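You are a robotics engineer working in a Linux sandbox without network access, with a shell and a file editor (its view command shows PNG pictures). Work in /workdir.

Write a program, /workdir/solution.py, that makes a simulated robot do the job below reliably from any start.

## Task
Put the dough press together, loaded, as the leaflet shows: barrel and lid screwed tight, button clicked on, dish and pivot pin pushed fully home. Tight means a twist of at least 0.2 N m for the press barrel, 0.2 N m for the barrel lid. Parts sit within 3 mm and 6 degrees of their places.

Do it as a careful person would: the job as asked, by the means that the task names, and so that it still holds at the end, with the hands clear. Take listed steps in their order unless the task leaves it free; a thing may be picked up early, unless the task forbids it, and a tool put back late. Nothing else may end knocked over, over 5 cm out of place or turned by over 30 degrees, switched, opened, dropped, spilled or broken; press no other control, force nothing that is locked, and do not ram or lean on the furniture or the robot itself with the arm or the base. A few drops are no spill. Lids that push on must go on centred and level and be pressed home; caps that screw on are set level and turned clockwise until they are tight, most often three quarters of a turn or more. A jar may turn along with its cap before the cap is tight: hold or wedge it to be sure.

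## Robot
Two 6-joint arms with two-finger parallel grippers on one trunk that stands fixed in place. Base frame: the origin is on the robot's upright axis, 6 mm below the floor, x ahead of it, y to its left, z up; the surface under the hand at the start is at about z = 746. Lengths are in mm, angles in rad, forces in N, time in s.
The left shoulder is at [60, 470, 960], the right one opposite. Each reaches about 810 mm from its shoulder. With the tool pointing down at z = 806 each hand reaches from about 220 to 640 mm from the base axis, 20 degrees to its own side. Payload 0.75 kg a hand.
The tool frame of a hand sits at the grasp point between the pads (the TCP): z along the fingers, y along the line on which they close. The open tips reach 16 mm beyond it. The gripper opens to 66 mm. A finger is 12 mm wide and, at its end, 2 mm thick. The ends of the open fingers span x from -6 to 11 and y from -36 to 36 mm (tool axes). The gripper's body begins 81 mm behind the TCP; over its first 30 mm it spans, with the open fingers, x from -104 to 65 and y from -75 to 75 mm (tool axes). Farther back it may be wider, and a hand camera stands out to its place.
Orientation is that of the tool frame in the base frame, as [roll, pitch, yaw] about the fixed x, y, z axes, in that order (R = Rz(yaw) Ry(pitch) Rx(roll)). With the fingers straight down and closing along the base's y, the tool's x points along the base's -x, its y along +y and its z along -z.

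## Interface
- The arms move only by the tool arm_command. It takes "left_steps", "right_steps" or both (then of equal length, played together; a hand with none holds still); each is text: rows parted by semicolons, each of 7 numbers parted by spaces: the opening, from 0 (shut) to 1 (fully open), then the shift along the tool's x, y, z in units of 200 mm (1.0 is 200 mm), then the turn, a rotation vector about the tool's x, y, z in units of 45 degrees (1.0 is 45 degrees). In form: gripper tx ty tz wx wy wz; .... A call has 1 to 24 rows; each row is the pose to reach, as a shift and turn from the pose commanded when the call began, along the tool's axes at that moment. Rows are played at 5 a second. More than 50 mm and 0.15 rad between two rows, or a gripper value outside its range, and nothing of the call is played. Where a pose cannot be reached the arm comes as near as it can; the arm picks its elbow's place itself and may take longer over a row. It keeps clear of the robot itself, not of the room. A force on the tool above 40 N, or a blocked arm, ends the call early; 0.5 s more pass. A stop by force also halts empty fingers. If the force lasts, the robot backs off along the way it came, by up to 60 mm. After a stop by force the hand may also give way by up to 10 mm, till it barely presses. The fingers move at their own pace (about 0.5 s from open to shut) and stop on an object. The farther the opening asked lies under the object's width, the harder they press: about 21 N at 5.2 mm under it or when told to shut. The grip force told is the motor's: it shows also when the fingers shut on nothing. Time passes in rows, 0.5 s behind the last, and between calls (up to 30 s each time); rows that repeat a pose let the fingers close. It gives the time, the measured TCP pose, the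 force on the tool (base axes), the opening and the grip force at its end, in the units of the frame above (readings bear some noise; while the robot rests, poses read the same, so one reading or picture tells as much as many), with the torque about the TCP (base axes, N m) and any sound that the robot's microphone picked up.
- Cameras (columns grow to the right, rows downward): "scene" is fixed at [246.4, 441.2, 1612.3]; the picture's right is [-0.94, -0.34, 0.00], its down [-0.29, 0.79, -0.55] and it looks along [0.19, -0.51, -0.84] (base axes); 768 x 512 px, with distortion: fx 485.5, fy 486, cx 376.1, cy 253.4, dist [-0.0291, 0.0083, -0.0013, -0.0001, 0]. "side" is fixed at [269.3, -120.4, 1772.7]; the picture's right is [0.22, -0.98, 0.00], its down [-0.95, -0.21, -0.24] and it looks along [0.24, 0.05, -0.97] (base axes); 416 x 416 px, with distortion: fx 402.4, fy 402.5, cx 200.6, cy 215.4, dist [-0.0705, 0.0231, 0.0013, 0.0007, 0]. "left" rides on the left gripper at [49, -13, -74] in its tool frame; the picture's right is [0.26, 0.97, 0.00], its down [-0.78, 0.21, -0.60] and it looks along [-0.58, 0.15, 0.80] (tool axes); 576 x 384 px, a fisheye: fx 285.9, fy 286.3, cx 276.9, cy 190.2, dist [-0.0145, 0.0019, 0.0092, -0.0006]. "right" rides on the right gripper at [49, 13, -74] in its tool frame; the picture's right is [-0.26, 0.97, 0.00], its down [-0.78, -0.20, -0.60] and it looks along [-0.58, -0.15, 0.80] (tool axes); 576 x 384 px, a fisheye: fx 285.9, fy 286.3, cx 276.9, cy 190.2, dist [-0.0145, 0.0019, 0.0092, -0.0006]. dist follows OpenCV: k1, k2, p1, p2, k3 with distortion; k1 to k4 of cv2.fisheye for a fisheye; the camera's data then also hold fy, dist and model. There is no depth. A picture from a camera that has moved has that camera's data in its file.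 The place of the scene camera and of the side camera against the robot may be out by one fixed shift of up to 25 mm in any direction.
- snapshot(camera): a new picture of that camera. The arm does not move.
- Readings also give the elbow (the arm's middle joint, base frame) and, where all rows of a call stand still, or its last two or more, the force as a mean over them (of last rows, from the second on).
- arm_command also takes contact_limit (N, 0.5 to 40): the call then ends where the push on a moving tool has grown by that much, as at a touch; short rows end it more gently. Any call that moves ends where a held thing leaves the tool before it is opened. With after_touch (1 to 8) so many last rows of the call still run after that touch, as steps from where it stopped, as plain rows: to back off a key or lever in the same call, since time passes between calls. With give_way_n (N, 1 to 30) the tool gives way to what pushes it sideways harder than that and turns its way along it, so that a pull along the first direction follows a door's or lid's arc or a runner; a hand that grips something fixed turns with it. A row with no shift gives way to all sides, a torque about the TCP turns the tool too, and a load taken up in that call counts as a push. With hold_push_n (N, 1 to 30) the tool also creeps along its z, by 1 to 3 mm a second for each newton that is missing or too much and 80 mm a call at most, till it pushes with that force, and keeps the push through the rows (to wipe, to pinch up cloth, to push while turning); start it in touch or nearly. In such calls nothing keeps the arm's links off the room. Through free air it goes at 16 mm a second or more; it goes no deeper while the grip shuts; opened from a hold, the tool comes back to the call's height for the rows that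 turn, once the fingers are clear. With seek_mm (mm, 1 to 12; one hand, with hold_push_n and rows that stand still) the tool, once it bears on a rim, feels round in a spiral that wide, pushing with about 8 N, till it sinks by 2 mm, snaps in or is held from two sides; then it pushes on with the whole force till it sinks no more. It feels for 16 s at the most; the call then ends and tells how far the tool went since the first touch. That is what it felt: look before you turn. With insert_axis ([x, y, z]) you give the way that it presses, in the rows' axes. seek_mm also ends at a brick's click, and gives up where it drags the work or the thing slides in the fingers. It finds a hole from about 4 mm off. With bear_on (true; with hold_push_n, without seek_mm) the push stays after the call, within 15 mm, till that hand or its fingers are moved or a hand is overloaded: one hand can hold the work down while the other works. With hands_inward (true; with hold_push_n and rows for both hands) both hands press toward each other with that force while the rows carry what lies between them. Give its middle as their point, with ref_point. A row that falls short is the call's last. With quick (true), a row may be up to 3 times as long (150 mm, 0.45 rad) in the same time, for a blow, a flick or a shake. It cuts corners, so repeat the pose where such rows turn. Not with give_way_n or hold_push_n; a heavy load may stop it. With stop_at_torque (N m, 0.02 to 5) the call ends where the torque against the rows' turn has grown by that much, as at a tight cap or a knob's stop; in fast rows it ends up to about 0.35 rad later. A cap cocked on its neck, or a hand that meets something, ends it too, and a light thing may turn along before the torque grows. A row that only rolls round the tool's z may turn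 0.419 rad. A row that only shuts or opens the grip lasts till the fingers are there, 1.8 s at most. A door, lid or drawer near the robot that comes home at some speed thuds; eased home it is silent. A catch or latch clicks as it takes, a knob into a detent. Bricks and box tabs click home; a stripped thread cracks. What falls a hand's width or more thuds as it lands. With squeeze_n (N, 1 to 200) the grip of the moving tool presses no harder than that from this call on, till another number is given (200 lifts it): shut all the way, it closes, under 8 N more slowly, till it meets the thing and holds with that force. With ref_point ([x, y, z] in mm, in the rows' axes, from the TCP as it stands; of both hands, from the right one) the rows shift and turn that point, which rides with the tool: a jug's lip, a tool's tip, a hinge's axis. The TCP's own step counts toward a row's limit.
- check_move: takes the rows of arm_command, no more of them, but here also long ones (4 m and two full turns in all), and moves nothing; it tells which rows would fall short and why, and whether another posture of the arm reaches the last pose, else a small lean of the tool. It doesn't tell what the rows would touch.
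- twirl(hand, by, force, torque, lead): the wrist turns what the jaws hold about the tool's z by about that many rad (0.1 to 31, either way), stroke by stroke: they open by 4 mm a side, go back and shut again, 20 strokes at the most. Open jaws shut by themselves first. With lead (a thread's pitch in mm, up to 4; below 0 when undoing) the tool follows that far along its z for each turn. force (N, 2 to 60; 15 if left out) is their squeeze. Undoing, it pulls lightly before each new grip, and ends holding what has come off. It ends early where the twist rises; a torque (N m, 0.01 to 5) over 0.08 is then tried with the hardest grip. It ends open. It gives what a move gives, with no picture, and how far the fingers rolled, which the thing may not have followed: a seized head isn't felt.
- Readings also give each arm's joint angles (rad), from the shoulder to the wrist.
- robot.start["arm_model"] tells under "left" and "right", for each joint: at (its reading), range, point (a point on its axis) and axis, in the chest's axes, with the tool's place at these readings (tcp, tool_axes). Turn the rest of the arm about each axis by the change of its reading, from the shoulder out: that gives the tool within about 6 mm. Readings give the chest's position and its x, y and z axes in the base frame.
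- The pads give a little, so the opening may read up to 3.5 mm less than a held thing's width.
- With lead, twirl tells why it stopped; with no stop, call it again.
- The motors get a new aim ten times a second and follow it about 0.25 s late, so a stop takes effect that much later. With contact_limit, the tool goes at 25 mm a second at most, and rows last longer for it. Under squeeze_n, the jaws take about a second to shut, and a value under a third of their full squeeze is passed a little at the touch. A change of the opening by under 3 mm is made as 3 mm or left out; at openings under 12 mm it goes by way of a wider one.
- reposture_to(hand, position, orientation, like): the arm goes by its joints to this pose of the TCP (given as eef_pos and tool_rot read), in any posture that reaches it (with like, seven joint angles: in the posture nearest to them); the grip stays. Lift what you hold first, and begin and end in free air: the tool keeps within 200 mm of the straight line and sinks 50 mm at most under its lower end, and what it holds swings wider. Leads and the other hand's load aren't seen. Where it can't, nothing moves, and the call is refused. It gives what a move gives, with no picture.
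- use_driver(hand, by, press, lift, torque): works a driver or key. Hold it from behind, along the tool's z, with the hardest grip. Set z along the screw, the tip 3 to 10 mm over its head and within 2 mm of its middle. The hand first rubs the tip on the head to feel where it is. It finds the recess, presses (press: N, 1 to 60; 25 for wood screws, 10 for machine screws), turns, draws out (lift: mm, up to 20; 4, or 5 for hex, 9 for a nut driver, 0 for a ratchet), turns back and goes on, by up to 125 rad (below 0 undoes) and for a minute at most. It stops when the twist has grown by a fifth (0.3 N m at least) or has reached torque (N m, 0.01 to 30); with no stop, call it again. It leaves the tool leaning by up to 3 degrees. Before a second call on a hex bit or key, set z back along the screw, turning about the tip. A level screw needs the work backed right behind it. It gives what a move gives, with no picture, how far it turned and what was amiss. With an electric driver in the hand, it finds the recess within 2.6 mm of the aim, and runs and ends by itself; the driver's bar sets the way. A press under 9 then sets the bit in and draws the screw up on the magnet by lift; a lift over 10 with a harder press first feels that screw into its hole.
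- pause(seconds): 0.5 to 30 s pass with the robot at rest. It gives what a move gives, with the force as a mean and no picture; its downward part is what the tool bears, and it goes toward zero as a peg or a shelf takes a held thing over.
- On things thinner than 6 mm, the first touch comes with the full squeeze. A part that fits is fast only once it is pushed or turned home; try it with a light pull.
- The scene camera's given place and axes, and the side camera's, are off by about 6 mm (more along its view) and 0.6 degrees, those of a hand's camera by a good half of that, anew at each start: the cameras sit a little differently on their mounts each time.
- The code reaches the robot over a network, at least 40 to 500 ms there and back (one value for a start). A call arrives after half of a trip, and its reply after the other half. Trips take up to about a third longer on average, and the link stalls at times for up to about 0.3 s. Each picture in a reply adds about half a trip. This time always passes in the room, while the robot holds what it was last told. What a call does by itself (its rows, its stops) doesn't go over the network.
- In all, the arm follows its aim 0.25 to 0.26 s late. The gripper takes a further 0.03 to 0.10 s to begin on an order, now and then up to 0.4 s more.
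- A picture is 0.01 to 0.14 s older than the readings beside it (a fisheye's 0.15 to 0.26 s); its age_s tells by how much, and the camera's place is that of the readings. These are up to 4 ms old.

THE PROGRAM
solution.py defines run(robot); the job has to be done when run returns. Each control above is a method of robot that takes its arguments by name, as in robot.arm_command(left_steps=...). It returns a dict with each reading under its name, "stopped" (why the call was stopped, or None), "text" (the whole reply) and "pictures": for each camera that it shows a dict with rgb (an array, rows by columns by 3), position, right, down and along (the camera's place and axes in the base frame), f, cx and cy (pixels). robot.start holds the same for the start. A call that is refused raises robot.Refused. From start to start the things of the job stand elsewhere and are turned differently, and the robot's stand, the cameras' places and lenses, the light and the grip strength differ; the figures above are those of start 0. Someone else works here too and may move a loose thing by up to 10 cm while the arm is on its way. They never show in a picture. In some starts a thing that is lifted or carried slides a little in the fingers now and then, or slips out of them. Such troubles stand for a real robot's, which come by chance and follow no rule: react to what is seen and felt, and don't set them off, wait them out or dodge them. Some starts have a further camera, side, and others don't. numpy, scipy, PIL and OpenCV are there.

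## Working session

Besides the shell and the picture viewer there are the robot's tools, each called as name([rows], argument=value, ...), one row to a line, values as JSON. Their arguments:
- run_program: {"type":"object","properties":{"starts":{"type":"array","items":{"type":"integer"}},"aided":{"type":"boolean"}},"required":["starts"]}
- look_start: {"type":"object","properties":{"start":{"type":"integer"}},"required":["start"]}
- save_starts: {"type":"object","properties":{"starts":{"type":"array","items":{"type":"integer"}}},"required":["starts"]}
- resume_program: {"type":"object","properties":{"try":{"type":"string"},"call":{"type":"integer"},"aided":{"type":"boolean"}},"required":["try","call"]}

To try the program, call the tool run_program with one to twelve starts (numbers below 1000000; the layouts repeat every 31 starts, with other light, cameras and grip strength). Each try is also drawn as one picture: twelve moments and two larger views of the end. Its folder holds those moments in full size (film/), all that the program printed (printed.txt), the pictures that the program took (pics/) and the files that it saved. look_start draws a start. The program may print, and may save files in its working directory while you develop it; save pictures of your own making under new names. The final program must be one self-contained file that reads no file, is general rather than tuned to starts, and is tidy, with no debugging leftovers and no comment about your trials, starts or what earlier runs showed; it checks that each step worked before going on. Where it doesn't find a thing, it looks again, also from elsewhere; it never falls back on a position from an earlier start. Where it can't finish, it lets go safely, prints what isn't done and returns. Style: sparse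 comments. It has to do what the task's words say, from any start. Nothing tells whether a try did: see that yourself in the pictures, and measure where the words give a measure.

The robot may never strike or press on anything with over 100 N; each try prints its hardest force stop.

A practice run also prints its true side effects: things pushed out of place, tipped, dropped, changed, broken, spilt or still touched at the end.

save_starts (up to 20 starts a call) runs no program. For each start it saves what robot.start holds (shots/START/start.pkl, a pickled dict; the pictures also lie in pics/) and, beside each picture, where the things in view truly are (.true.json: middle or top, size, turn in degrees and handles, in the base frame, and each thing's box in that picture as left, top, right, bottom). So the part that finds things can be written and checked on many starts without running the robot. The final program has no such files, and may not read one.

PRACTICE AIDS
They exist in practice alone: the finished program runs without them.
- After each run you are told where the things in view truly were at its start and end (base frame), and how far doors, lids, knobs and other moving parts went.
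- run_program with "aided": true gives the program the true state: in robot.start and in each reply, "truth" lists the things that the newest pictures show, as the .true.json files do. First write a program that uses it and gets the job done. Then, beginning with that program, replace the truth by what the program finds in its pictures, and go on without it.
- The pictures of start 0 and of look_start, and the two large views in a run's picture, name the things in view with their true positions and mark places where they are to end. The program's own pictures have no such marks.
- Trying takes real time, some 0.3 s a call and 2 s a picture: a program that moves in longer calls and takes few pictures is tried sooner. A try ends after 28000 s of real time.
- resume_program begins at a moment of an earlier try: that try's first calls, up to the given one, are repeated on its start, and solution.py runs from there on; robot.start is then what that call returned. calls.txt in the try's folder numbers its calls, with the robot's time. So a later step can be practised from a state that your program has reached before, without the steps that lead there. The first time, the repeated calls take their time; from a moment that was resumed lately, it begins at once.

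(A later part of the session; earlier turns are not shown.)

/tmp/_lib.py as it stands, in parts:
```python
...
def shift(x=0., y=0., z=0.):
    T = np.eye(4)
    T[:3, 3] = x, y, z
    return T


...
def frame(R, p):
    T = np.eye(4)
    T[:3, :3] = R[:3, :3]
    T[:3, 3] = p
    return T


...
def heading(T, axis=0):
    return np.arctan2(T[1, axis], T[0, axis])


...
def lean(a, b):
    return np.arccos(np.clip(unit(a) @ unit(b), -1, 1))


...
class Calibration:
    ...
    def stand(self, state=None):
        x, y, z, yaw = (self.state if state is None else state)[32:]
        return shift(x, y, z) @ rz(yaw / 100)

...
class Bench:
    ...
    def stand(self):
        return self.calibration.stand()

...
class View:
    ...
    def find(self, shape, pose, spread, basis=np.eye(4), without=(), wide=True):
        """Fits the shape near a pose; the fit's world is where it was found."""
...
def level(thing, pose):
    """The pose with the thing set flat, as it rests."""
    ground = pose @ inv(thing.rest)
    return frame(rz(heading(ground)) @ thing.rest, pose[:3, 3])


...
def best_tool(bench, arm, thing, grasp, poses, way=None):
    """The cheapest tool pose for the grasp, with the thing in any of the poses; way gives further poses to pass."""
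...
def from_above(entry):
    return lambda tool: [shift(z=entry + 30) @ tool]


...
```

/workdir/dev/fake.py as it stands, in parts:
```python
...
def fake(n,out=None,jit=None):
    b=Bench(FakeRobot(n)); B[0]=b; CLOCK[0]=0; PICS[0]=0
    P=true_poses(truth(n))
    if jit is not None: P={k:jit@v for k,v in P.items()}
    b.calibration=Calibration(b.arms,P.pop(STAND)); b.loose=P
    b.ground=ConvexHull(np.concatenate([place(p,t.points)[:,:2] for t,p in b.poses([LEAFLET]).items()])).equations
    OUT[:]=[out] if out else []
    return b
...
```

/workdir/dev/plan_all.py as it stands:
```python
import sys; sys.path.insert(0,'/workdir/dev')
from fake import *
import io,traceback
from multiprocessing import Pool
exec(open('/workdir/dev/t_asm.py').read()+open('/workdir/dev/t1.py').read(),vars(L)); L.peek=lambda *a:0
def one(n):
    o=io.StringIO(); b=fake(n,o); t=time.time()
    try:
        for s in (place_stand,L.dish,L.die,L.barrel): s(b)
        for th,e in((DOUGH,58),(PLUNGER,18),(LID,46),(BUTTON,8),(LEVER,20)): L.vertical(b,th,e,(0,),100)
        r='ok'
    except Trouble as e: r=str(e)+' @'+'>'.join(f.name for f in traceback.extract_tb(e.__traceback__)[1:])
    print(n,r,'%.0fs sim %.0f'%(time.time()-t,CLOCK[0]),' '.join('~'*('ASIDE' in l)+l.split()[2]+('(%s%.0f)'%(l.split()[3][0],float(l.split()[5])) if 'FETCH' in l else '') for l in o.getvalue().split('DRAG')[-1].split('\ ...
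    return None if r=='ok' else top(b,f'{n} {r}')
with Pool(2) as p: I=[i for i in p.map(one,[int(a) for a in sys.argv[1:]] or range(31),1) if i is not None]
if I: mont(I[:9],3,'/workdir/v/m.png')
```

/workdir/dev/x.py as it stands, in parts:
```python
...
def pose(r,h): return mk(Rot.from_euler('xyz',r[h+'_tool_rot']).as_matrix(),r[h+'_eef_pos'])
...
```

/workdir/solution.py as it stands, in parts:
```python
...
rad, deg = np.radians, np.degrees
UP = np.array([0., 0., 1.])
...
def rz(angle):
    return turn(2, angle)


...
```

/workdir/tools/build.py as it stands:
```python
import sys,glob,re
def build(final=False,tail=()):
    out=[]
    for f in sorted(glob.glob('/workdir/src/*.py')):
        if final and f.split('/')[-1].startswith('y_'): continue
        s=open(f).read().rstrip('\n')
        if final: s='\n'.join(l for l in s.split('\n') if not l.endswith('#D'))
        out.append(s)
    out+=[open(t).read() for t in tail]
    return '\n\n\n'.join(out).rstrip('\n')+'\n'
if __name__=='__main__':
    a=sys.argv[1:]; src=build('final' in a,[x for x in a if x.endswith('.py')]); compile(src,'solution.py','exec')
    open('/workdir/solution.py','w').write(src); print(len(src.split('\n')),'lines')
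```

View /workdir/v/m.png

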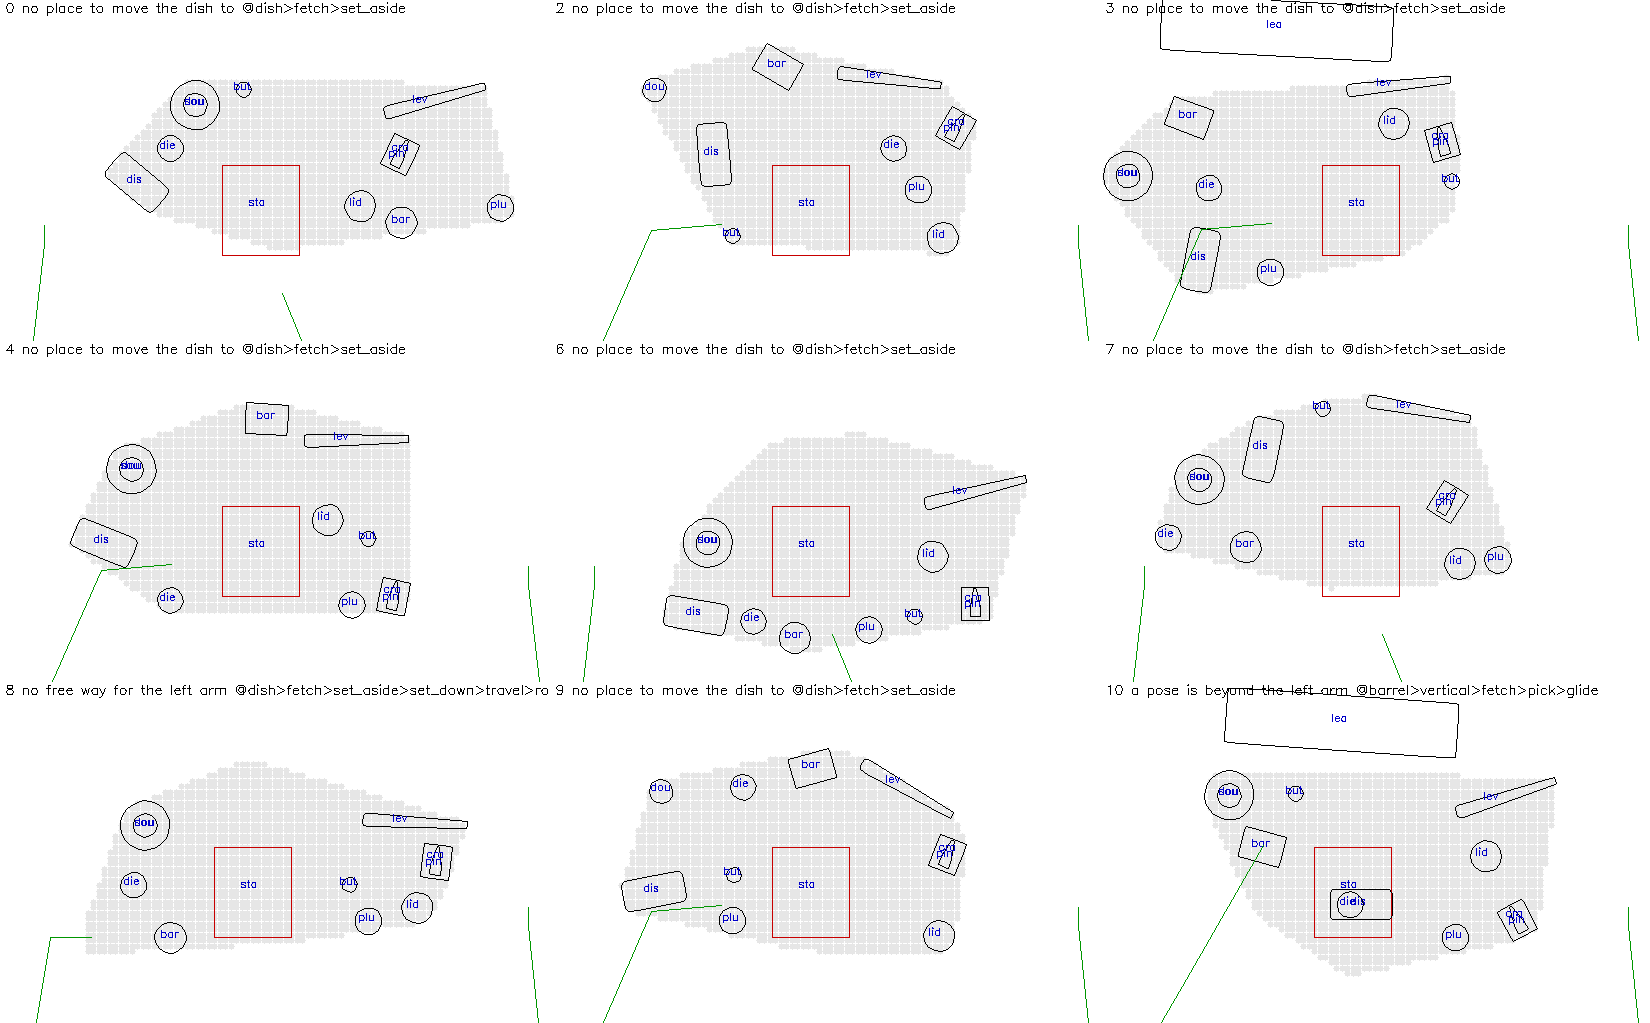

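```bash
cd /workdir && cat > /tmp/a.py <<'E'
import sys; sys.path.insert(0,'/workdir/dev')
from fake import *
b=fake(6); b.loose={}
E={DIE:4,BARREL:19,DOUGH:58,PLUNGER:18,LID:46,BUTTON:8,LEVER:20}
print([t.name for t in SEATS])
for x,y in((395,20),(395,50),(395,80)):
  for yaw in (0,-30,-50,-70,-90,-110):
    b.calibration.state[[32,33,35]]=x,y,100*rad(yaw); o=f'{x},{y},{yaw:4d}'; b.fitted={}
    for th in SEATS:
        back=b.stand[:3,1]
        way=from_above(E[th]) if th in E else (lambda tool:[shift(*UP*up-80*back)@tool for up in(5,40)]) if th is DISH else (lambda tool:[shift(*UP*up-50*back)@tool for up in(0,25)])
        o+=' |'
        for a in b.arms:
            G=th.grasps[:7] if th is BARREL else th.grasps
            r=[(best_tool(b,a,th,g,[b.stand@SEATS[th]@t for t in th.twins],way)[0],deg(lean(g[:3,2],-UP))) for g,_ in G]; c,t=min(r)
            o+=' %.1f/%2.0f/%d'%(c,t,sum(np.isfinite(k[0]) for k in r)) if c<99 else '    -    '
        b.fitted[th]=SEATS[th]
    print(o)
E
python3 /tmp/a.py
```

```text
['dish', 'die', 'barrel', 'dough', 'plunger', 'lid', 'button', 'lever', 'pin']
395,20,   0 |    -     0.0/ 0/7 | 0.2/15/8 0.2/15/7 | 0.4/35/7 0.4/35/7 | 0.1/12/8 0.2/22/7 | 0.1/12/8 0.2/22/7 | 0.1/12/7 0.2/22/7 | 0.1/12/7 0.2/22/7 | 0.2/22/7 0.5/32/4 | 1.8/32/5 0.4/32/8
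395,20, -30 |    -     0.0/ 0/3 | 0.2/15/8 0.3/22/7 | 0.4/35/7 0.4/35/7 | 0.1/12/8 0.2/22/7 | 0.1/12/8 0.2/22/7 | 0.1/12/7 0.2/22/7 | 0.1/12/7 0.2/22/7 | 0.1/12/7    -     | 2.1/22/7 0.2/22/7
395,20, -50 | 0.5/ 0/2 0.0/ 0/4 | 0.3/15/8 0.3/22/7 | 0.4/35/7 0.4/35/7 | 0.1/12/8 0.3/22/6 | 0.0/12/8 0.1/22/7 | 0.0/12/7 0.4/32/6 | 0.0/12/7 0.2/22/7 | 0.1/12/4 2.3/50/1 | 1.9/12/9 0.2/12/8
395,20, -70 | 0.1/ 0/3 0.0/ 0/3 | 0.3/15/8 0.3/22/6 | 0.4/35/7 0.5/35/7 | 0.1/12/8 0.5/30/5 | 0.0/12/8 0.2/22/7 | 0.0/12/7 0.6/30/7 | 0.0/12/7 0.2/22/7 | 0.1/12/7 0.5/32/5 | 1.6/ 0/12 0.2/12/11
395,20, -90 | 0.1/ 0/3 0.1/ 0/3 | 0.2/15/8 0.6/30/4 | 0.4/35/7 0.6/35/7 | 0.1/12/8 0.8/42/4 | 0.1/12/8 0.2/22/7 | 0.1/12/7 0.7/15/5 | 0.1/12/7 0.2/22/7 | 0.2/12/7 0.4/22/6 | 0.6/30/10 0.2/12/15
395,20,-110 | 0.0/ 0/3 0.3/ 0/3 | 0.2/15/8 1.8/50/1 | 0.4/35/7 1.6/55/5 | 0.1/12/8 1.8/50/2 | 0.0/12/8 0.4/12/7 | 0.1/12/7 0.7/15/3 | 0.0/12/7 0.1/22/7 | 0.2/22/7 0.2/22/6 | 0.3/22/10 0.3/12/15
395,50,   0 |    -     0.1/ 0/7 | 0.2/15/8 0.2/22/7 | 0.4/35/7 0.4/35/7 | 0.1/12/8 0.2/22/5 | 0.1/12/8 0.2/22/6 | 0.1/12/8 0.3/32/5 | 0.1/12/8 0.3/22/5 | 0.1/12/9 0.8/42/2 | 1.5/22/7 0.6/42/7
395,50, -30 |    -     0.0/ 0/3 | 0.2/15/8 0.3/22/6 | 0.4/35/7 0.4/35/7 | 0.1/12/8 0.4/32/5 | 0.1/12/8 0.2/22/6 | 0.1/12/8 0.4/32/5 | 0.1/12/8 0.3/22/5 | 0.1/12/9    -     | 1.7/12/9 0.2/22/6
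395,50, -50 | 0.1/ 0/4 0.0/ 0/5 | 0.3/15/8 0.4/30/6 | 0.4/35/7 0.4/35/7 | 0.1/12/8 0.4/32/4 | 0.0/12/8 0.2/22/6 | 0.0/12/8 0.5/32/5 | 0.0/12/8 0.3/32/5 | 0.0/12/5    -     | 1.6/ 0/14 0.2/22/7
395,50, -70 | 0.1/ 0/3 0.1/ 0/3 | 0.3/15/8 0.6/30/4 | 0.4/35/7 0.6/35/7 | 0.1/12/8 0.6/42/4 | 0.0/12/8 0.3/22/5 | 0.0/12/8 0.7/42/4 | 0.0/12/8 0.4/32/5 | 0.1/12/9 0.7/42/3 | 0.7/15/14 0.2/12/11
395,50, -90 | 0.1/ 0/3 0.5/ 0/3 | 0.2/15/8 1.4/50/2 | 0.4/35/7 1.5/55/5 | 0.1/12/8 1.4/50/2 | 0.1/12/8 0.5/30/6 | 0.1/12/8 1.5/50/1 | 0.1/12/8 0.3/22/5 | 0.1/12/9 0.4/32/5 | 0.3/22/12 0.2/12/14
395,50,-110 | 0.0/ 0/3    -     | 0.2/15/8    -     | 0.4/35/7    -     | 0.1/12/8    -     | 0.0/12/8 0.9/50/6 | 0.1/12/8    -     | 0.0/12/8 0.3/22/5 | 0.1/12/9 0.3/32/6 | 0.2/12/11 0.3/22/15
395,80,   0 |    -     0.1/12/6 | 0.2/15/8 0.3/22/5 | 0.4/35/7 0.4/35/7 | 0.1/12/8 0.3/32/4 | 0.0/ 0/8 0.3/32/4 | 0.0/ 0/8 0.3/32/4 | 0.0/ 0/8 0.3/32/4 | 0.0/ 0/10    -     | 1.1/15/8 0.7/42/6
395,80, -30 | 0.2/ 0/2 0.0/12/3 | 0.2/15/8 0.4/32/5 | 0.4/35/7 0.4/35/7 | 0.1/12/8 0.4/32/4 | 0.0/ 0/8 0.3/32/4 | 0.0/ 0/8 0.5/32/4 | 0.0/ 0/8 0.3/32/4 | 0.0/ 0/9    -     | 1.1/15/11 0.3/32/5
395,80, -50 | 0.1/ 0/5 0.1/12/5 | 0.3/15/8 0.6/32/4 | 0.4/35/7 0.6/35/7 | 0.1/12/8 0.6/42/4 | 0.0/ 0/8 0.3/32/4 | 0.0/ 0/8 0.7/42/4 | 0.0/ 0/8 0.4/32/4 | 0.0/ 0/5    -     | 0.9/ 0/16 0.2/22/7
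395,80, -70 | 0.1/ 0/3 0.6/12/1 | 0.2/15/8 0.8/42/4 | 0.4/35/7 0.8/45/7 | 0.1/12/8 0.9/50/2 | 0.0/ 0/8 0.5/32/4 | 0.0/ 0/8 1.0/50/2 | 0.0/ 0/8 0.6/32/4 | 0.0/ 0/9 1.8/50/1 | 0.6/12/15 0.2/22/9
395,80, -90 | 0.1/ 0/3    -     | 0.2/15/8 1.8/50/1 | 0.4/35/7 1.5/55/5 | 0.1/12/8 1.9/50/1 | 0.0/ 0/8 0.6/42/4 | 0.0/ 0/8 2.3/50/1 | 0.0/ 0/8 0.6/32/4 | 0.0/ 0/10 0.7/42/5 | 0.3/12/14 0.3/22/12
395,80,-110 | 0.0/ 0/3    -     | 0.2/15/8    -     | 0.4/35/7    -     | 0.1/12/8    -     | 0.0/ 0/8 1.8/50/1 | 0.0/ 0/8    -     | 0.0/ 0/8 0.5/32/4 | 0.1/ 0/11 0.5/32/4 | 0.2/12/12 0.8/30/15
```

```bash
cd /workdir && cat > tools/ed.py <<'E'
def ed(f,*pairs):
    p='/workdir/'+(f if '/' in f else __import__('glob').glob('/workdir/src/'+f+'*')[0][9:]); s=open(p).read()
    for a,b in zip(pairs[::2],pairs[1::2]):
        if isinstance(a,tuple):
            i=s.index(a[0]); j=s.index(a[1],i) if a[1] else len(s); s=s[:i]+b+s[j:]
        else:
            assert s.count(a)==1,(f,s.count(a),a); s=s.replace(a,b)
    open(p,'w').write(s)
E
cat > /tmp/e.py <<'E'
import sys; sys.path.insert(0,'/workdir/tools')
from ed import ed
ed('i_',('def level(','def find_loose'),'',
"    fit = view.find(shape, bench.loose[thing], (spread, spread, 2, .4, .4, turning), inv(thing.rest), without)",
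"    pose = bench.loose[thing]\n    fit = view.find(shape, pose, (spread, spread, 2, .4, .4, turning), frame(pose.T, 0), without)",
"level(thing, fit.world)","frame(rz(heading(fit.world @ inv(pose))) @ pose, fit.world[:3, 3])")
ed('j_',"    return pose @ inv(arm.hold)","    return pose @ rz(heading(arm.grasp @ arm.hold) if len(arm.held.twins) >= len(SPINS) else 0) @ inv(arm.hold)",
"    if thing is DIE:\n        pose = pose @ rz(heading(arm.grasp @ arm.hold))\n","")
ed('k_',"[385., 50., 0.]","[390., 35., -75.]")
E
python3 /tmp/e.py; python3 dev/plan_all.py | sort -n
```

```text
0 ok 5s sim 390 dish(l-0) die(l15) barrel(l-12) dough(l-22) plunger(r-22) lid(r30) button(l-32) lever(r30)
1 ok 7s sim 454 dish(l-0) die(l15) barrel(l-55) dough(l-12) plunger(l-12) lid(l-22) button(r-22) ~lever lever(r-32)
2 no place to move the barrel to @barrel>vertical>fetch>set_aside 2s sim 133 dish(l-0) die(l-32)
3 no place to move the lever to @vertical>fetch>set_aside 6s sim 389 dish(l-0) die(l15) barrel(l35) dough(l-12) plunger(l-12) lid(r30) button(r-32)
4 no place to move the barrel to @barrel>vertical>fetch>set_aside 3s sim 188 dish(l-0) die(l15)
5 ok 5s sim 353 dish(l-0) die(l15) barrel(l45) dough(l-12) plunger(l-12) lid(l-32) button(l-12) lever(r-32)
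6 ok 6s sim 420 dish(l-0) die(l15) barrel(l-12) dough(l-12) plunger(l-12) lid(r30) button(r-22) lever(r30)
7 no place to move the lever to @vertical>fetch>set_aside 5s sim 364 dish(l-0) die(l15) barrel(l-12) dough(l-12) plunger(r-22) lid(r30) button(l-42)
8 ok 7s sim 419 dish(l-0) die(l15) barrel(l-12) dough(l-12) plunger(r-22) lid(r30) button(r-22) lever(r30)
9 ok 4s sim 336 dish(l-0) die(l-22) barrel(l45) dough(l-12) plunger(l-12) lid(r30) button(l-12) lever(r-32)
10 ok 5s sim 367 dish(r-0) die(l15) barrel(l55) dough(l-12) plunger(l-22) lid(r-42) button(l-12) lever(r30)
11 ok 6s sim 419 dish(r-0) die(l15) barrel(l55) dough(l-12) plunger(l-12) lid(r30) button(r-22) lever(r30)
12 ok 8s sim 470 dish(l-0) die(l15) barrel(l45) dough(l-12) plunger(l-12) lid(r-42) button(l-22) ~lever lever(l-12)
13 no free way for the right arm @barrel>vertical>line_up>travel>route 4s sim 206 dish(l-0) die(l15) barrel(r35)
14 no place to move the lever to @vertical>fetch>set_aside 5s sim 331 dish(l-0) die(l15) barrel(l55) dough(l-12) plunger(l-22) lid(r15) button(l-12)
15 no free way for the right arm @barrel>vertical>line_up>travel>route 4s sim 212 dish(l-0) die(l15) barrel(r35)
16 ok 4s sim 338 dish(l-0) die(l15) barrel(l45) dough(l-12) plunger(l-12) lid(r-42) button(l-12) lever(r30)
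17 no free way for the right arm @barrel>vertical>line_up>travel>route 4s sim 209 dish(l-0) die(l-22) barrel(r35)
18 no place to move the barrel to @barrel>vertical>fetch>set_aside 2s sim 106 dish(l-0) die(l15)
19 ok 7s sim 464 dish(r-0) die(l15) barrel(l35) dough(l-12) plunger(r-22) lid(r30) button(r-22) lever(r30)
20 ok 7s sim 467 dish(l-0) die(l15) barrel(l-12) dough(l-22) plunger(r-22) lid(r30) button(r-22) lever(r-32)
21 ok 6s sim 415 dish(l-0) die(l15) barrel(l-0) dough(l-12) plunger(r-22) lid(r-42) button(r-22) lever(r-32)
22 ok 7s sim 417 dish(l-0) die(l15) barrel(l-12) dough(l-12) plunger(r-22) lid(l-22) button(l-12) lever(r30)
23 ok 5s sim 400 dish(l-0) die(l15) barrel(l-12) dough(l-12) plunger(r-22) lid(r30) button(r-22) lever(r-32)
24 ok 4s sim 341 dish(l-0) die(l15) barrel(l65) dough(l-12) plunger(r-22) lid(l-42) button(r-22) lever(r30)
25 ok 5s sim 372 dish(l-0) die(l15) barrel(l-12) dough(l-12) plunger(r-22) lid(r30) button(l-12) lever(r30)
26 ok 6s sim 401 dish(l-0) die(l15) barrel(l35) dough(l-12) plunger(r30) lid(l-32) button(l-12) lever(r-42)
27 no free way for the right arm @die>vertical>line_up>travel>route 3s sim 111 dish(l-0) die(r-32)
28 ok 6s sim 419 dish(l-0) die(l-22) barrel(l45) dough(l-12) plunger(l-12) lid(l-32) button(r-22) lever(l-12)
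29 ok 6s sim 419 dish(l-0) die(l-22) barrel(l45) dough(l-12) plunger(r-22) lid(l-12) button(r-22) lever(r30)
30 ok 5s sim 370 dish(l-0) die(l15) barrel(l45) dough(l-12) plunger(r-22) lid(r30) button(r-22) lever(r-32)
```

```bash
cd /workdir
python3 tools/build.py dev/t_asm.py dev/t1.py
```

```text
1512 lines
```

run_program(starts=[16,6,5], aided=true)

```text
start 16: the program ran to its end; ended at 92 s after 35 calls; force stops 0; side effects: none; picture: runs/011_start16/film.png
truly, at the start (base frame, mm): dough press stand middle [477.0, 100.0, 835.0], turned 9.0 degrees; catch dish middle [296.0, 314.0, 740.0], turned 12.0 degrees; noodle die middle [389.0, 244.0, 739.0], turned -63.0 degrees; dough roll middle [420.0, 355.0, 757.0], turned -95.0 degrees; plunger middle [274.0, -68.0, 760.0], turned 57.0 degrees; press lever middle [497.0, -147.0, 743.0], turned -113.0 degrees; pivot pin middle [362.0, -203.0, 746.0], turned -113.0 degrees; press barrel middle [612.0, 277.0, 761.0], turned -125.0 degrees; barrel lid middle [236.0, -186.0, 741.0], turned 17.0 degrees; thrust button middle [237.0, 75.0, 740.0], turned 106.0 degrees; pin cradle middle [359.0, -204.0, 740.0], turned -112.0 degrees; dough saucer middle [420.0, 355.0, 738.0], turned -95.0 degrees; leaflet middle [678.0, -50.0, 864.0], turned -93.0 degrees; blue tiffin tin middle [500.0, -409.0, 753.0], turned -4.0 degrees
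truly, at the end (base frame, mm): dough press stand middle [403.0, 22.0, 835.0], turned -37.0 degrees; catch dish middle [296.0, 314.0, 740.0], turned 12.0 degrees; noodle die middle [389.0, 244.0, 739.0], turned -63.0 degrees; dough roll middle [420.0, 355.0, 757.0], turned -95.0 degrees; plunger middle [274.0, -68.0, 760.0], turned 57.0 degrees; press lever middle [497.0, -147.0, 743.0], turned -113.0 degrees; pivot pin middle [362.0, -203.0, 746.0], turned -113.0 degrees; press barrel middle [612.0, 277.0, 761.0], turned -125.0 degrees; barrel lid middle [236.0, -186.0, 741.0], turned 17.0 degrees; thrust button middle [237.0, 75.0, 740.0], turned 106.0 degrees; pink tray middle [295.0, -489.0, 747.0], turned -94.0 degrees; blue tiffin tin middle [500.0, -409.0, 753.0], turned -4.0 degrees; tiffin lid middle [488.0, -569.0, 746.0], turned -94.0 degrees; leaflet middle [678.0, -50.0, 864.0], turned -93.0 degrees; pin cradle middle [359.0, -204.0, 740.0], turned -112.0 degrees; dough saucer middle [420.0, 355.0, 738.0], turned -95.0 degrees
FAILED place_stand Trouble('the left arm stopped: stopped in row 22 (left hand): the held thing left the tool; the commanded pose is now the measured one')

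start 6: the program ran to its end; ended at 155 s after 78 calls; force stops 0; side effects: none; picture: runs/011_start6/film.png
truly, at the start (base frame, mm): dough press stand middle [546.0, 27.0, 844.0], turned -85.0 degrees; catch dish middle [291.0, 255.0, 749.0], turned 170.0 degrees; noodle die middle [402.0, 37.0, 748.0], turned -41.0 degrees; dough roll middle [423.0, 233.0, 766.0], turned -104.0 degrees; plunger middle [291.0, -33.0, 769.0], turned -118.0 degrees; press lever middle [516.0, -252.0, 752.0], turned -76.0 degrees; pivot pin middle [314.0, -253.0, 755.0], turned -89.0 degrees; press barrel middle [270.0, 64.0, 769.0], turned 158.0 degrees; barrel lid middle [398.0, -176.0, 750.0], turned -109.0 degrees; thrust button middle [289.0, -144.0, 749.0], turned 148.0 degrees; pin cradle middle [312.0, -254.0, 749.0], turned -88.0 degrees; dough saucer middle [423.0, 233.0, 747.0], turned -104.0 degrees
truly, at the end (base frame, mm): dough press stand middle [491.0, 11.0, 844.0], turned -89.0 degrees; catch dish middle [291.0, 255.0, 749.0], turned 170.0 degrees; noodle die middle [353.0, 149.0, 748.0], turned -30.0 degrees; dough roll middle [423.0, 233.0, 766.0], turned -104.0 degrees; plunger middle [279.0, -74.0, 769.0], turned -116.0 degrees; press lever middle [516.0, -252.0, 752.0], turned -76.0 degrees; pivot pin middle [314.0, -253.0, 755.0], turned -89.0 degrees; press barrel middle [262.0, 132.0, 779.0], turned 30.0 degrees; barrel lid middle [398.0, -176.0, 750.0], turned -109.0 degrees; thrust button middle [289.0, -144.0, 749.0], turned 148.0 degrees; folded teal t-shirt middle [459.0, 478.0, 770.0]; folded grey t-shirt middle [453.0, 472.0, 750.0]; dough saucer middle [423.0, 233.0, 747.0], turned -104.0 degrees; leaflet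 middle [739.0, -61.0, 873.0], turned -94.0 degrees; pin cradle middle [312.0, -254.0, 749.0], turned -88.0 degrees
FAILED place_stand Trouble('the right arm stopped: stopped in row 11 (right hand): the held thing left the tool; the commanded pose is now the measured one')

start 5: the program ran to its end; ended at 103 s after 52 calls; force stops 0; side effects: none; picture: runs/011_start5/film.png
truly, at the start (base frame, mm): dough press stand middle [428.0, 53.0, 847.0], turned 84.0 degrees; catch dish middle [521.0, 240.0, 752.0], turned 94.0 degrees; noodle die middle [342.0, 374.0, 751.0], turned -101.0 degrees; dough roll middle [462.0, 365.0, 769.0], turned -96.0 degrees; plunger middle [297.0, 159.0, 772.0], turned -87.0 degrees; press lever middle [552.0, -161.0, 755.0], turned -99.0 degrees; pivot pin middle [456.0, -167.0, 758.0], turned -126.0 degrees; press barrel middle [378.0, 245.0, 772.0], turned -93.0 degrees; barrel lid middle [273.0, -168.0, 753.0], turned 11.0 degrees; thrust button middle [275.0, 43.0, 752.0], turned 93.0 degrees; pin cradle middle [454.0, -166.0, 752.0], turned -125.0 degrees; dough saucer middle [462.0, 365.0, 750.0], turned -96.0 degrees
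truly, at the end (base frame, mm): dough press stand middle [365.0, -1.0, 847.0], turned 14.0 degrees; catch dish middle [521.0, 240.0, 752.0], turned 94.0 degrees; noodle die middle [342.0, 374.0, 751.0], turned -101.0 degrees; dough roll middle [462.0, 365.0, 769.0], turned -96.0 degrees; plunger middle [297.0, 159.0, 772.0], turned -87.0 degrees; press lever middle [552.0, -161.0, 755.0], turned -99.0 degrees; pivot pin middle [456.0, -167.0, 758.0], turned -126.0 degrees; press barrel middle [378.0, 245.0, 772.0], turned -93.0 degrees; barrel lid middle [273.0, -168.0, 753.0], turned 11.0 degrees; thrust button middle [276.0, -70.0, 752.0], turned 89.0 degrees; pink tray middle [308.0, -481.0, 759.0], turned -95.0 degrees; blue tiffin tin middle [514.0, -404.0, 765.0], turned -5.0 degrees; tiffin lid middle [500.0, -564.0, 758.0], turned -95.0 degrees; pin cradle middle [454.0, -166.0, 752.0], turned -125.0 degrees; dough saucer middle [462.0, 365.0, 750.0], turned -96.0 degrees
FAILED place_stand Trouble('the stand is not where it was put')
```

```bash
cd /workdir; cut -c1-190 runs/011_start6/out.txt | grep -v "^  File\|^    " | head -120
```

```text
0 mount True
0 mount True
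4 travel left [393.78  32.06 920.17] q [-1.12  0.5   1.49  0.77  0.88 -1.41] vias 0 miss [-0.28 -1.26  0.43] w 65.90 
5   fit ['stand'] score 0.83 n 716 moved [ 0.61 16.07 -8.29] [0.77 1.4  1.78]
5   calibration 0.58 [-0.36 -0.32 -0.37  2.2  -1.75 -0.15 -0.01 -0.02 -0.07 -0.01  0.03 -0.01 -0.01  0.01 -0.02 -0.  ] [ 556.24   54.18  742.21 -147.53]
6 travel left [509.62 179.06 921.38] q [-0.37  0.44  1.59 -0.81  0.86  1.42] vias 0 miss [0.71 0.11 0.83] w 65.90 
7   fit ['stand'] score 0.89 n 692 moved [ 0.42 -4.91  4.41] [-0.63 -0.3  -0.56]
7   calibration 0.51 [-0.37  0.13  0.01  3.26 -2.59 -1.25 -0.   -0.    0.03 -0.01  0.06  0.1  -0.08 -0.04  0.02 -0.01] [ 557.24   53.72  739.71 -147.59]
8 travel left [ 512.59  137.35 1020.26] q [-0.62  0.57  0.89 -0.06  1.45  1.16] vias 0 miss [ 0.    0.73 -0.2 ] w 65.90 
9   fit ['stand'] score 0.87 n 730 moved [-0.39 -0.06 -0.85] [-0.17 -0.   -0.14]
9   calibration 0.56 [-0.37  0.    0.34  3.27 -2.61 -1.21 -0.02 -0.    0.24 -0.06  0.28  0.19 -0.2  -0.02  0.05 -0.01] [ 556.41   54.54  739.63 -147.71]
10 travel left [ 441.44   43.21 1020.28] q [-0.85  0.54  0.95  0.02  1.32 -1.17] vias 0 miss [ 1.11  0.27 -0.95] w 65.90 
11   fit ['stand'] score 0.86 n 584 moved [-0.38 -1.42 -0.29] [-0.22  0.14  0.06]
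11   calibration 1.32 [-0.39  0.08  0.32  3.38 -2.67 -1.39 -0.01  0.01  0.51  0.36  0.08  0.1  -0.31 -0.12 -0.12 -0.01] [ 556.43   54.61  739.08 -147.53]
12 travel left [399.75  53.6  869.51] q [-1.1   0.5   1.91  1.8   0.66 -2.99] vias 0 miss [ 1.   -0.71 -0.38] w 65.90 
13   fit ['stand'] score 0.75 n 520 moved [-0.17  0.63 -0.39] [ 0.23 -0.21  0.3 ]
13   calibration 1.21 [-0.39 -0.15  0.17  3.39 -2.69 -1.57 -0.    0.07  0.55  0.45  0.03 -0.09 -0.23 -0.15 -0.08 -0.01] [ 556.09   54.81  739.14 -147.31]
13 views 5
14 travel left [380.   440.   969.14] q [-0.1  -0.18  2.09 -0.02  1.08 -0.1 ] vias 0 miss [ 0.15 -0.31 -0.63] w 65.90 
15 travel right [ 516.19 -127.98  917.68] q [ 0.46  0.55  1.41  0.74  0.87 -1.34] vias 0 miss [ 1.01  0.18 -1.78] w 65.90 
16   fit ['stand'] score 0.85 n 526 moved [-2.73 -4.72  2.1 ] [ 0.5  2.3 -3.7]
16   calibration 2.24 [-0.04  0.28 -0.32 -0.42  0.36 -6.31  0.01 -0.01  0.01  0.    0.13 -0.04  0.05 -0.02 -0.05 -0.04] [ 551.28   49.73  739.68 -148.46]
17 travel right [390.57  10.6  918.22] q [ 1.15  0.6   1.32 -0.72  0.93  1.4 ] vias 0 miss [ 0.46 -0.3  -0.13] w 65.90 
18   fit ['stand'] score 0.80 n 637 moved [-0.69  1.67  0.82] [ 0.22 -0.22  0.42]
18   calibration 0.44 [-0.24  0.54 -0.71 -0.27  0.8  -6.55  0.01 -0.03  0.25  0.01 -0.01  0.06  0.19  0.08  0.   -0.04] [ 551.67   49.71  739.45 -148.31]
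19 travel right [ 499.86 -105.11 1011.35] q [ 0.68  0.53  1.01  0.04  1.25 -1.09] vias 0 miss [-0.23 -1.03  0.62] w 65.90 
20   fit ['stand'] score 0.85 n 627 moved [ 1.09 -1.03 -1.7 ] [-0.16  0.06  0.01]
20   calibration 2.80 [-0.25  0.47 -0.25 -0.19  0.66 -6.59  0.   -0.06  0.59 -0.15 -0.62  0.01 -0.1   0.1  -0.12 -0.04] [ 551.55   49.35  739.32 -148.33]
21 travel right [ 501.56 -137.6   855.25] q [ 0.45  0.56  1.86  1.88  0.61 -2.96] vias 0 miss [-2.42  1.    0.77] w 65.90 
22   fit ['stand'] score 0.74 n 403 moved [-1.08  0.08  0.51] [ 0.3   0.1  -0.44]
22   calibration 3.36 [-0.2   0.42 -0.43 -0.21  0.65 -6.61  0.   -0.02  0.83  0.55 -0.44 -0.14 -0.03  0.09 -0.14 -0.04] [ 551.19   49.21  739.52 -148.43]
24 travel right [390.57  -7.26 869.46] q [ 1.15  0.57  1.78 -1.75  0.61  2.96] vias 1 miss [1.05 2.29 4.81] w 65.90 
25   fit ['stand'] score 0.77 n 579 moved [-1.05  0.07 -0.43] [-0.06  0.26 -0.15]
25   calibration 0.96 [-0.23  0.44 -0.44 -0.19  0.7  -6.67 -0.   -0.03  0.8   0.38 -0.53 -0.01  0.06  0.03 -0.11 -0.04] [ 551.14   49.38  739.78 -148.42]
25 views 5
25 ===== place_stand
25 MOVED leaflet
25 ASIDE die left [404.01  34.02 762.5 ] -> [355.   150.   739.78] tried 1
26 travel right [ 380.   -440.    969.78] q [ 0.11 -0.19  2.1  -0.02  1.05  0.18] vias 0 miss [0.89 0.48 1.03] w 65.90 
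27 travel left [404.01  34.02 807.5 ] q [-0.89  0.9   0.99 -0.04  1.28  0.09] vias 0 miss [-2.36  2.21  0.53] w 65.90 
28   fit ['die'] score 0.91 n 240 moved [ 1.41  0.32 -0.24] [0.14 0.08 0.06]
29 glide left [405.43  34.34 799.26] miss [-1.31  1.23 -0.08] [-0.02 -0.02 -0.07] F [-7.2  9.6  1.4] [0.06 0.16 0.03] w 65.90 
30 glide left [405.43  34.34 770.26] miss [ 0.49  0.01 -1.8 ] [ 0.02 -0.09 -0.05] F [-8.3 10.1  1.7] [-0.1  -0.07  0.04] w 65.90 
31 glide left [405.43  34.34 762.26] miss [-1.4   0.53 -1.85] [ 0.19  0.38 -0.06] F [-2.8  2.6  2.1] [-0.13 -0.1   0.03] w 65.90 
32 grip left 0 47.00 25.00 
33 glide left [405.43  34.34 807.26] miss [ 1.34 -0.39 -0.2 ] [0.29 0.03 0.22] F [-1.3  0.7 -5.1] [-0.17 -0.08 -0.04] w 47.00 
34   held die score 0.86 n 326 moved [-1.56  0.13 -2.59] [-0.21 -0.06  0.22]
35 travel left [356.38 148.48 803.68] q [-0.81  0.53  1.71 -0.04  0.93 -0.02] vias 0 miss [-0.18  0.07  2.7 ] w 47.00 
36 glide left [356.38 148.48 766.68] miss [-0.58  0.92 -1.35] [0.24 0.25 0.17] F [ 1.  -1.1  1.5] [ 0.18  0.1  -0.04] w 47.00 
37 glide left [356.38 148.48 755.68] miss [ 0.04 -0.44  4.29] [-0.13  0.06 -0.08] F [ 1.4  0.9 10.8] [ 0.34  0.05 -0.02] w 47.00 
39 grip left 65.60 65.90 0.10 
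40 glide left [356.32 148.35 804.96] miss [-0.64 -1.31  1.4 ] [-0.31 -0.21 -0.5 ] F [-0.5 -0.1 -5.1] [-0.15 -0.1   0.02] w 65.90 
40 ASIDE barrel left [286.    57.53 776.65] -> [265.   135.   777.78] tried 1
41 travel left [286.    57.53 821.65] q [-0.92  0.96  0.94 -0.35  1.79 -0.52] vias 1 miss [ 0.35 -2.99  2.51] w 65.90 
42   fit ['barrel'] score 0.78 n 97 moved [1.8  0.93 0.52] [0.01 0.03 0.08]
43 glide left [287.81  58.49 814.17] miss [0.33 0.56 0.31] [-0.04 -0.23 -0.03] F [ 1.2 -1.3  3. ] [ 0.09  0.12 -0.02] w 65.90 
44 glide left [287.81  58.49 785.17] miss [0.55 0.55 0.31] [ 0.28  0.14 -0.06] F [-5.5  6.7  3.2] [ 0.15  0.1  -0.04] w 65.90 
45 glide left [287.81  58.49 777.17] miss [0.29 0.25 0.26] [ 0.08 -0.1   0.18] F [1.4 0.1 2.8] [ 0.11  0.04 -0.01] w 65.90 
46 grip left 0 57.30 25.00 
47 glide left [287.81  58.49 822.17] miss [ 0.35  2.23 -5.6 ] [0.39 0.14 0.24] F [-0.2  0.5 -7.3] [-0.12 -0.2   0.05] w 57.30 
48   held barrel score 0.81 n 124 moved [-0.17  0.01  0.09] [-0.14 -0.54  0.2 ]
49 travel left [271.1  138.49 840.01] q [-0.61  0.62  1.74 -0.88  1.42  2.45] vias 0 miss [ 0.96 -0.27  0.24] w 57.30 
50 glide left [271.1  138.49 803.01] miss [ 0.33  1.57 -2.28] [0.42 0.05 0.03] F [-5.6  4.3  0.8] [ 0.05  0.14 -0.19] w 57.30 
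51 glide left [271.1  138.49 792.01] miss [ 0.55 -0.92  3.72] [-0.23 -0.11 -0.09] F [-6.8  6.7  6.5] [ 0.05 -0.04 -0.06] w 57.30 
53 grip left 66.00 65.90 0.10 
54 glide left [271.07 136.22 840.92] miss [-0.6  -0.71  2.87] [-0.44 -0.16  0.04] F [ 2.8 -3.1 -4.6] [-0.06 -0.14  0.14] w 65.90 
54 ASIDE plunger right [292.69 -29.82 788.  ] -> [280.   -75.   739.78] tried 1
55 travel left [380.   440.   969.78] q [-0.09 -0.18  2.09 -0.02  1.08 -0.09] vias 0 miss [0.28 0.34 2.4 ] w 65.90 
56 travel right [292.69 -29.82 833.  ] q [1.09 0.64 1.38 0.   1.11 0.07] vias 0 miss [-0.39 -0.29 -0.86] w 65.90 
57   fit ['plunger'] score 0.83 n 94 moved [ 2.09  0.97 -0.54] [ 0.25  0.   -0.  ]
58 glide right [294.78 -28.85 824.46] miss [0.51 0.72 0.36] [ 0.3  -0.09  0.18] F [-2.5 -2.7  2.3] [-0.19  0.02  0.02] w 30.10 
59 glide right [294.78 -28.85 795.46] miss [ 0.08 -1.71 -0.5 ] [-0.14  0.18 -0.16] F [0.2 1.4 2.7] [-0.22  0.11  0.03] w 30.10 
60 glide right [294.78 -28.85 787.46] miss [-0.03 -0.42 -1.42] [-0.3   0.02  0.19] F [-3.  -4.5  2.1] [-0.19  0.04  0.01] w 30.10 
61 grip right 0 10.90 25.00 
62 glide right [294.78 -28.85 832.46] miss [ 0.02  0.63 -0.82] [-0.1  -0.2   0.06] F [ 0.3  2.  -5.7] [ 0.21 -0.06 -0.05] w 10.90 
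63   held plunger score 0.90 n 105 moved [1.98 0.16 0.05] [ 0.75 -1.88  0.  ]
64 travel right [283.23 -70.01 831.64] q [1.06 0.54 1.57 0.02 1.06 0.07] vias 0 miss [-0.37  1.21  0.97] w 10.90 
65 glide right [283.23 -70.01 794.64] miss [ 0.28  0.06 -0.53] [ 0.13  0.1  -0.12] F [1.  1.9 2.5] [-0.22  0.09  0.  ] w 10.90 
66 glide right [283.23 -70.01 783.64] miss [0.67 1.35 4.45] [ 0.37 -0.06 -0.18] F [-0.5 -0.9  9.1] [-0.21  0.04  0.  ] w 10.90 
68 grip right 30 29.80 0.00 
69 glide right [284.4  -68.9  833.08] miss [ 0.26 -0.2   0.43] [ 0.03 -0.17  0.11] F [-0.7 -0.7 -4.1] [ 0.18 -0.06 -0.05] w 29.80 
69 DRAG right tilt 42.00 [-1.  0.  0.] 15 of 15 [390.    35.   739.78] -75.00
70 travel right [552.83 -24.25 980.36] q [ 0.88  0.84  0.68 -0.56  1.11  0.98] vias 1 miss [ 0.42 -0.33 -0.63] w 65.90 
71   fit ['stand'] score 0.94 n 84 moved [-3.97  0.49  1.81] [0.24 0.84 0.25]
72 glide right [552.83 -24.25 910.36] miss [-1.42  1.34  0.35] [ 0.05  0.28 -0.05] F [2.  1.5 2.5] [-0.12  0.14 -0.11] w 65.90 
73 grip right 0 33.90 24.90 
74 STOP t: 148.5
left_eef_pos: [377.0, 440.1, 971.9]
left_tool_rot: [-3.11, 0.155, -3.124]
left_contact_force: [0.9, 0.4, 1.7]
left_moment: [-0.06, 0.22, 0.01]
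left_gripper_width: 65.9
left_finger_force: 0.1
left_joint angles: [0.084, -0.187, 0.0, 2.086, 0.017, 1.084, 0.091]
left_elbow: [63.0, 470.1, 1266.1]
right_eef_pos: [433.0, -34.3, 914.4]
right_tool_rot: [3.073, 0.737, 3.14]
right_contact_force: [-0.4, -1.8, -0.7]
right_moment: [0.13, 0.02, 0.02]
right_gripper_width: 0.0
right_finger_force: 18.2
r
77 grip right 66.00 65.90 0.10 
78 glide right [434.72 -36.1  983.69] miss [-0.7  -1.25 -0.26] [-0.04  0.19 -0.09] F [ 0.8 -0.8 -5. ] [ 0.16 -0.08  0.13] w 65.90 
78 Traceback (most recent call last):
<run_path>.Trouble: the right arm stopped: stopped in row 11 (right hand): the held thing left the tool; the commanded pose is now the measured one
```

```bash
cd /workdir && for s in 5 16; do sed -n '/DRAG/,$p' runs/011_start$s/out.txt | cut -c1-190 | grep -v "^  File\|^    \|^left\|^right" | head -16; done
```

```text
34 DRAG left tilt 22.00 [0.34 0.94 0.  ] 31 of 31 [390.    35.   743.82] -75.00
35 travel right [ 380.   -440.    973.82] q [ 0.11 -0.18  2.08 -0.02  1.09  0.09] vias 0 miss [ 0.62 -0.42 -0.53] w 46.00 
36 travel left [434.12 101.45 985.36] q [-0.9   0.8   0.63  0.37  1.91 -2.05] vias 0 miss [-0.29  1.04 -0.65] w 66.00 
37   fit ['stand'] score 0.93 n 146 moved [ 0.45 -0.25  1.24] [-0.08 -0.1  -0.04]
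38 glide left [434.12 101.45 915.36] miss [1.37 0.2  0.86] [ 0.13 -0.06  0.08] F [ 1.2 -1.2  2.9] [0.15 0.1  0.03] w 66.00 
39 grip left 0 33.50 23.20 
41 dragged [ 8.88  7.84 -6.05] 23.00 [ 0.9  3.8 -0.7] [-0.12 -0.13  0.07]
41 TRUE stand [341.96  -1.59 744.  ] 14.00 tilt 0
43 grip left 66.00 66.00 0.10 
44 glide left [418.19 -26.86 979.01] miss [-0.13 -0.2  -0.91] [ 0.04 -0.02 -0.08] F [-7.3  9.7 -2.6] [-0.13 -0.01 -0.01] w 66.00 
44 TRUE stand [341.96  -1.59 744.  ] 14.00 tilt 0
45 travel left [254.34  58.33 923.13] q [-1.38  0.24  1.91  0.87  0.87 -1.72] vias 1 miss [-0.1  -0.61 -0.38] w 66.00 
46   fit ['stand'] score 0.29 n 250 moved [30.16 17.63 -1.46] [-1.34 -0.53 14.62]
46   calibration 0.57 [-0.11 -0.19 -0.25 -0.97 -3.43 10.39 -0.    0.   -0.34  0.17  0.38  0.2  -0.53 -0.08 -0.34  0.07] [ 398.13   45.41  743.82 -129.19]
47 travel left [388.2  175.6  923.13] q [-0.48  0.19  1.98 -0.87  0.84  1.52] vias 0 miss [-0.44 -0.01 -0.61] w 66.00 
48   fit ['stand'] score 0.34 n 341 moved [-31.77 -27.75  11.72] [ 0.58 -2.86  0.61]
25 DRAG left tilt 22.00 [0. 1. 0.] 24 of 24 [390.    50.   730.71] -75.00
26 travel right [ 380.   -440.    960.71] q [ 0.09 -0.17  2.11 -0.    1.09  0.08] vias 0 miss [0.31 1.7  0.07] w 65.90 
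27 travel left [537.29 114.79 972.26] q [-0.74  0.74  0.78  0.31  1.43 -0.94] vias 0 miss [ 2.21 -0.72 -1.1 ] w 65.90 
28   fit ['stand'] score 0.86 n 153 moved [-0.39 -0.26  0.48] [ 0.36 -0.11  0.52]
29 glide left [537.29 114.79 902.26] miss [ 0.69 -0.95  2.15] [-0.05 -0.16  0.14] F [ 2.2 -1.8  3.1] [0.12 0.21 0.05] w 65.90 
30 grip left 0 26.60 33.00 
31 STOP t: 85.8
34 grip left 66.00 65.90 0.10 
35 glide left [419.79  12.47 972.5 ] miss [-1.87  1.66 -1.94] [ 0.35  0.17 -0.06] F [-0.4  1.6 -3.8] [-0.17 -0.1  -0.01] w 65.90 
35 Traceback (most recent call last):
<run_path>.Trouble: the left arm stopped: stopped in row 22 (left hand): the held thing left the tool; the commanded pose is now the measured one
```

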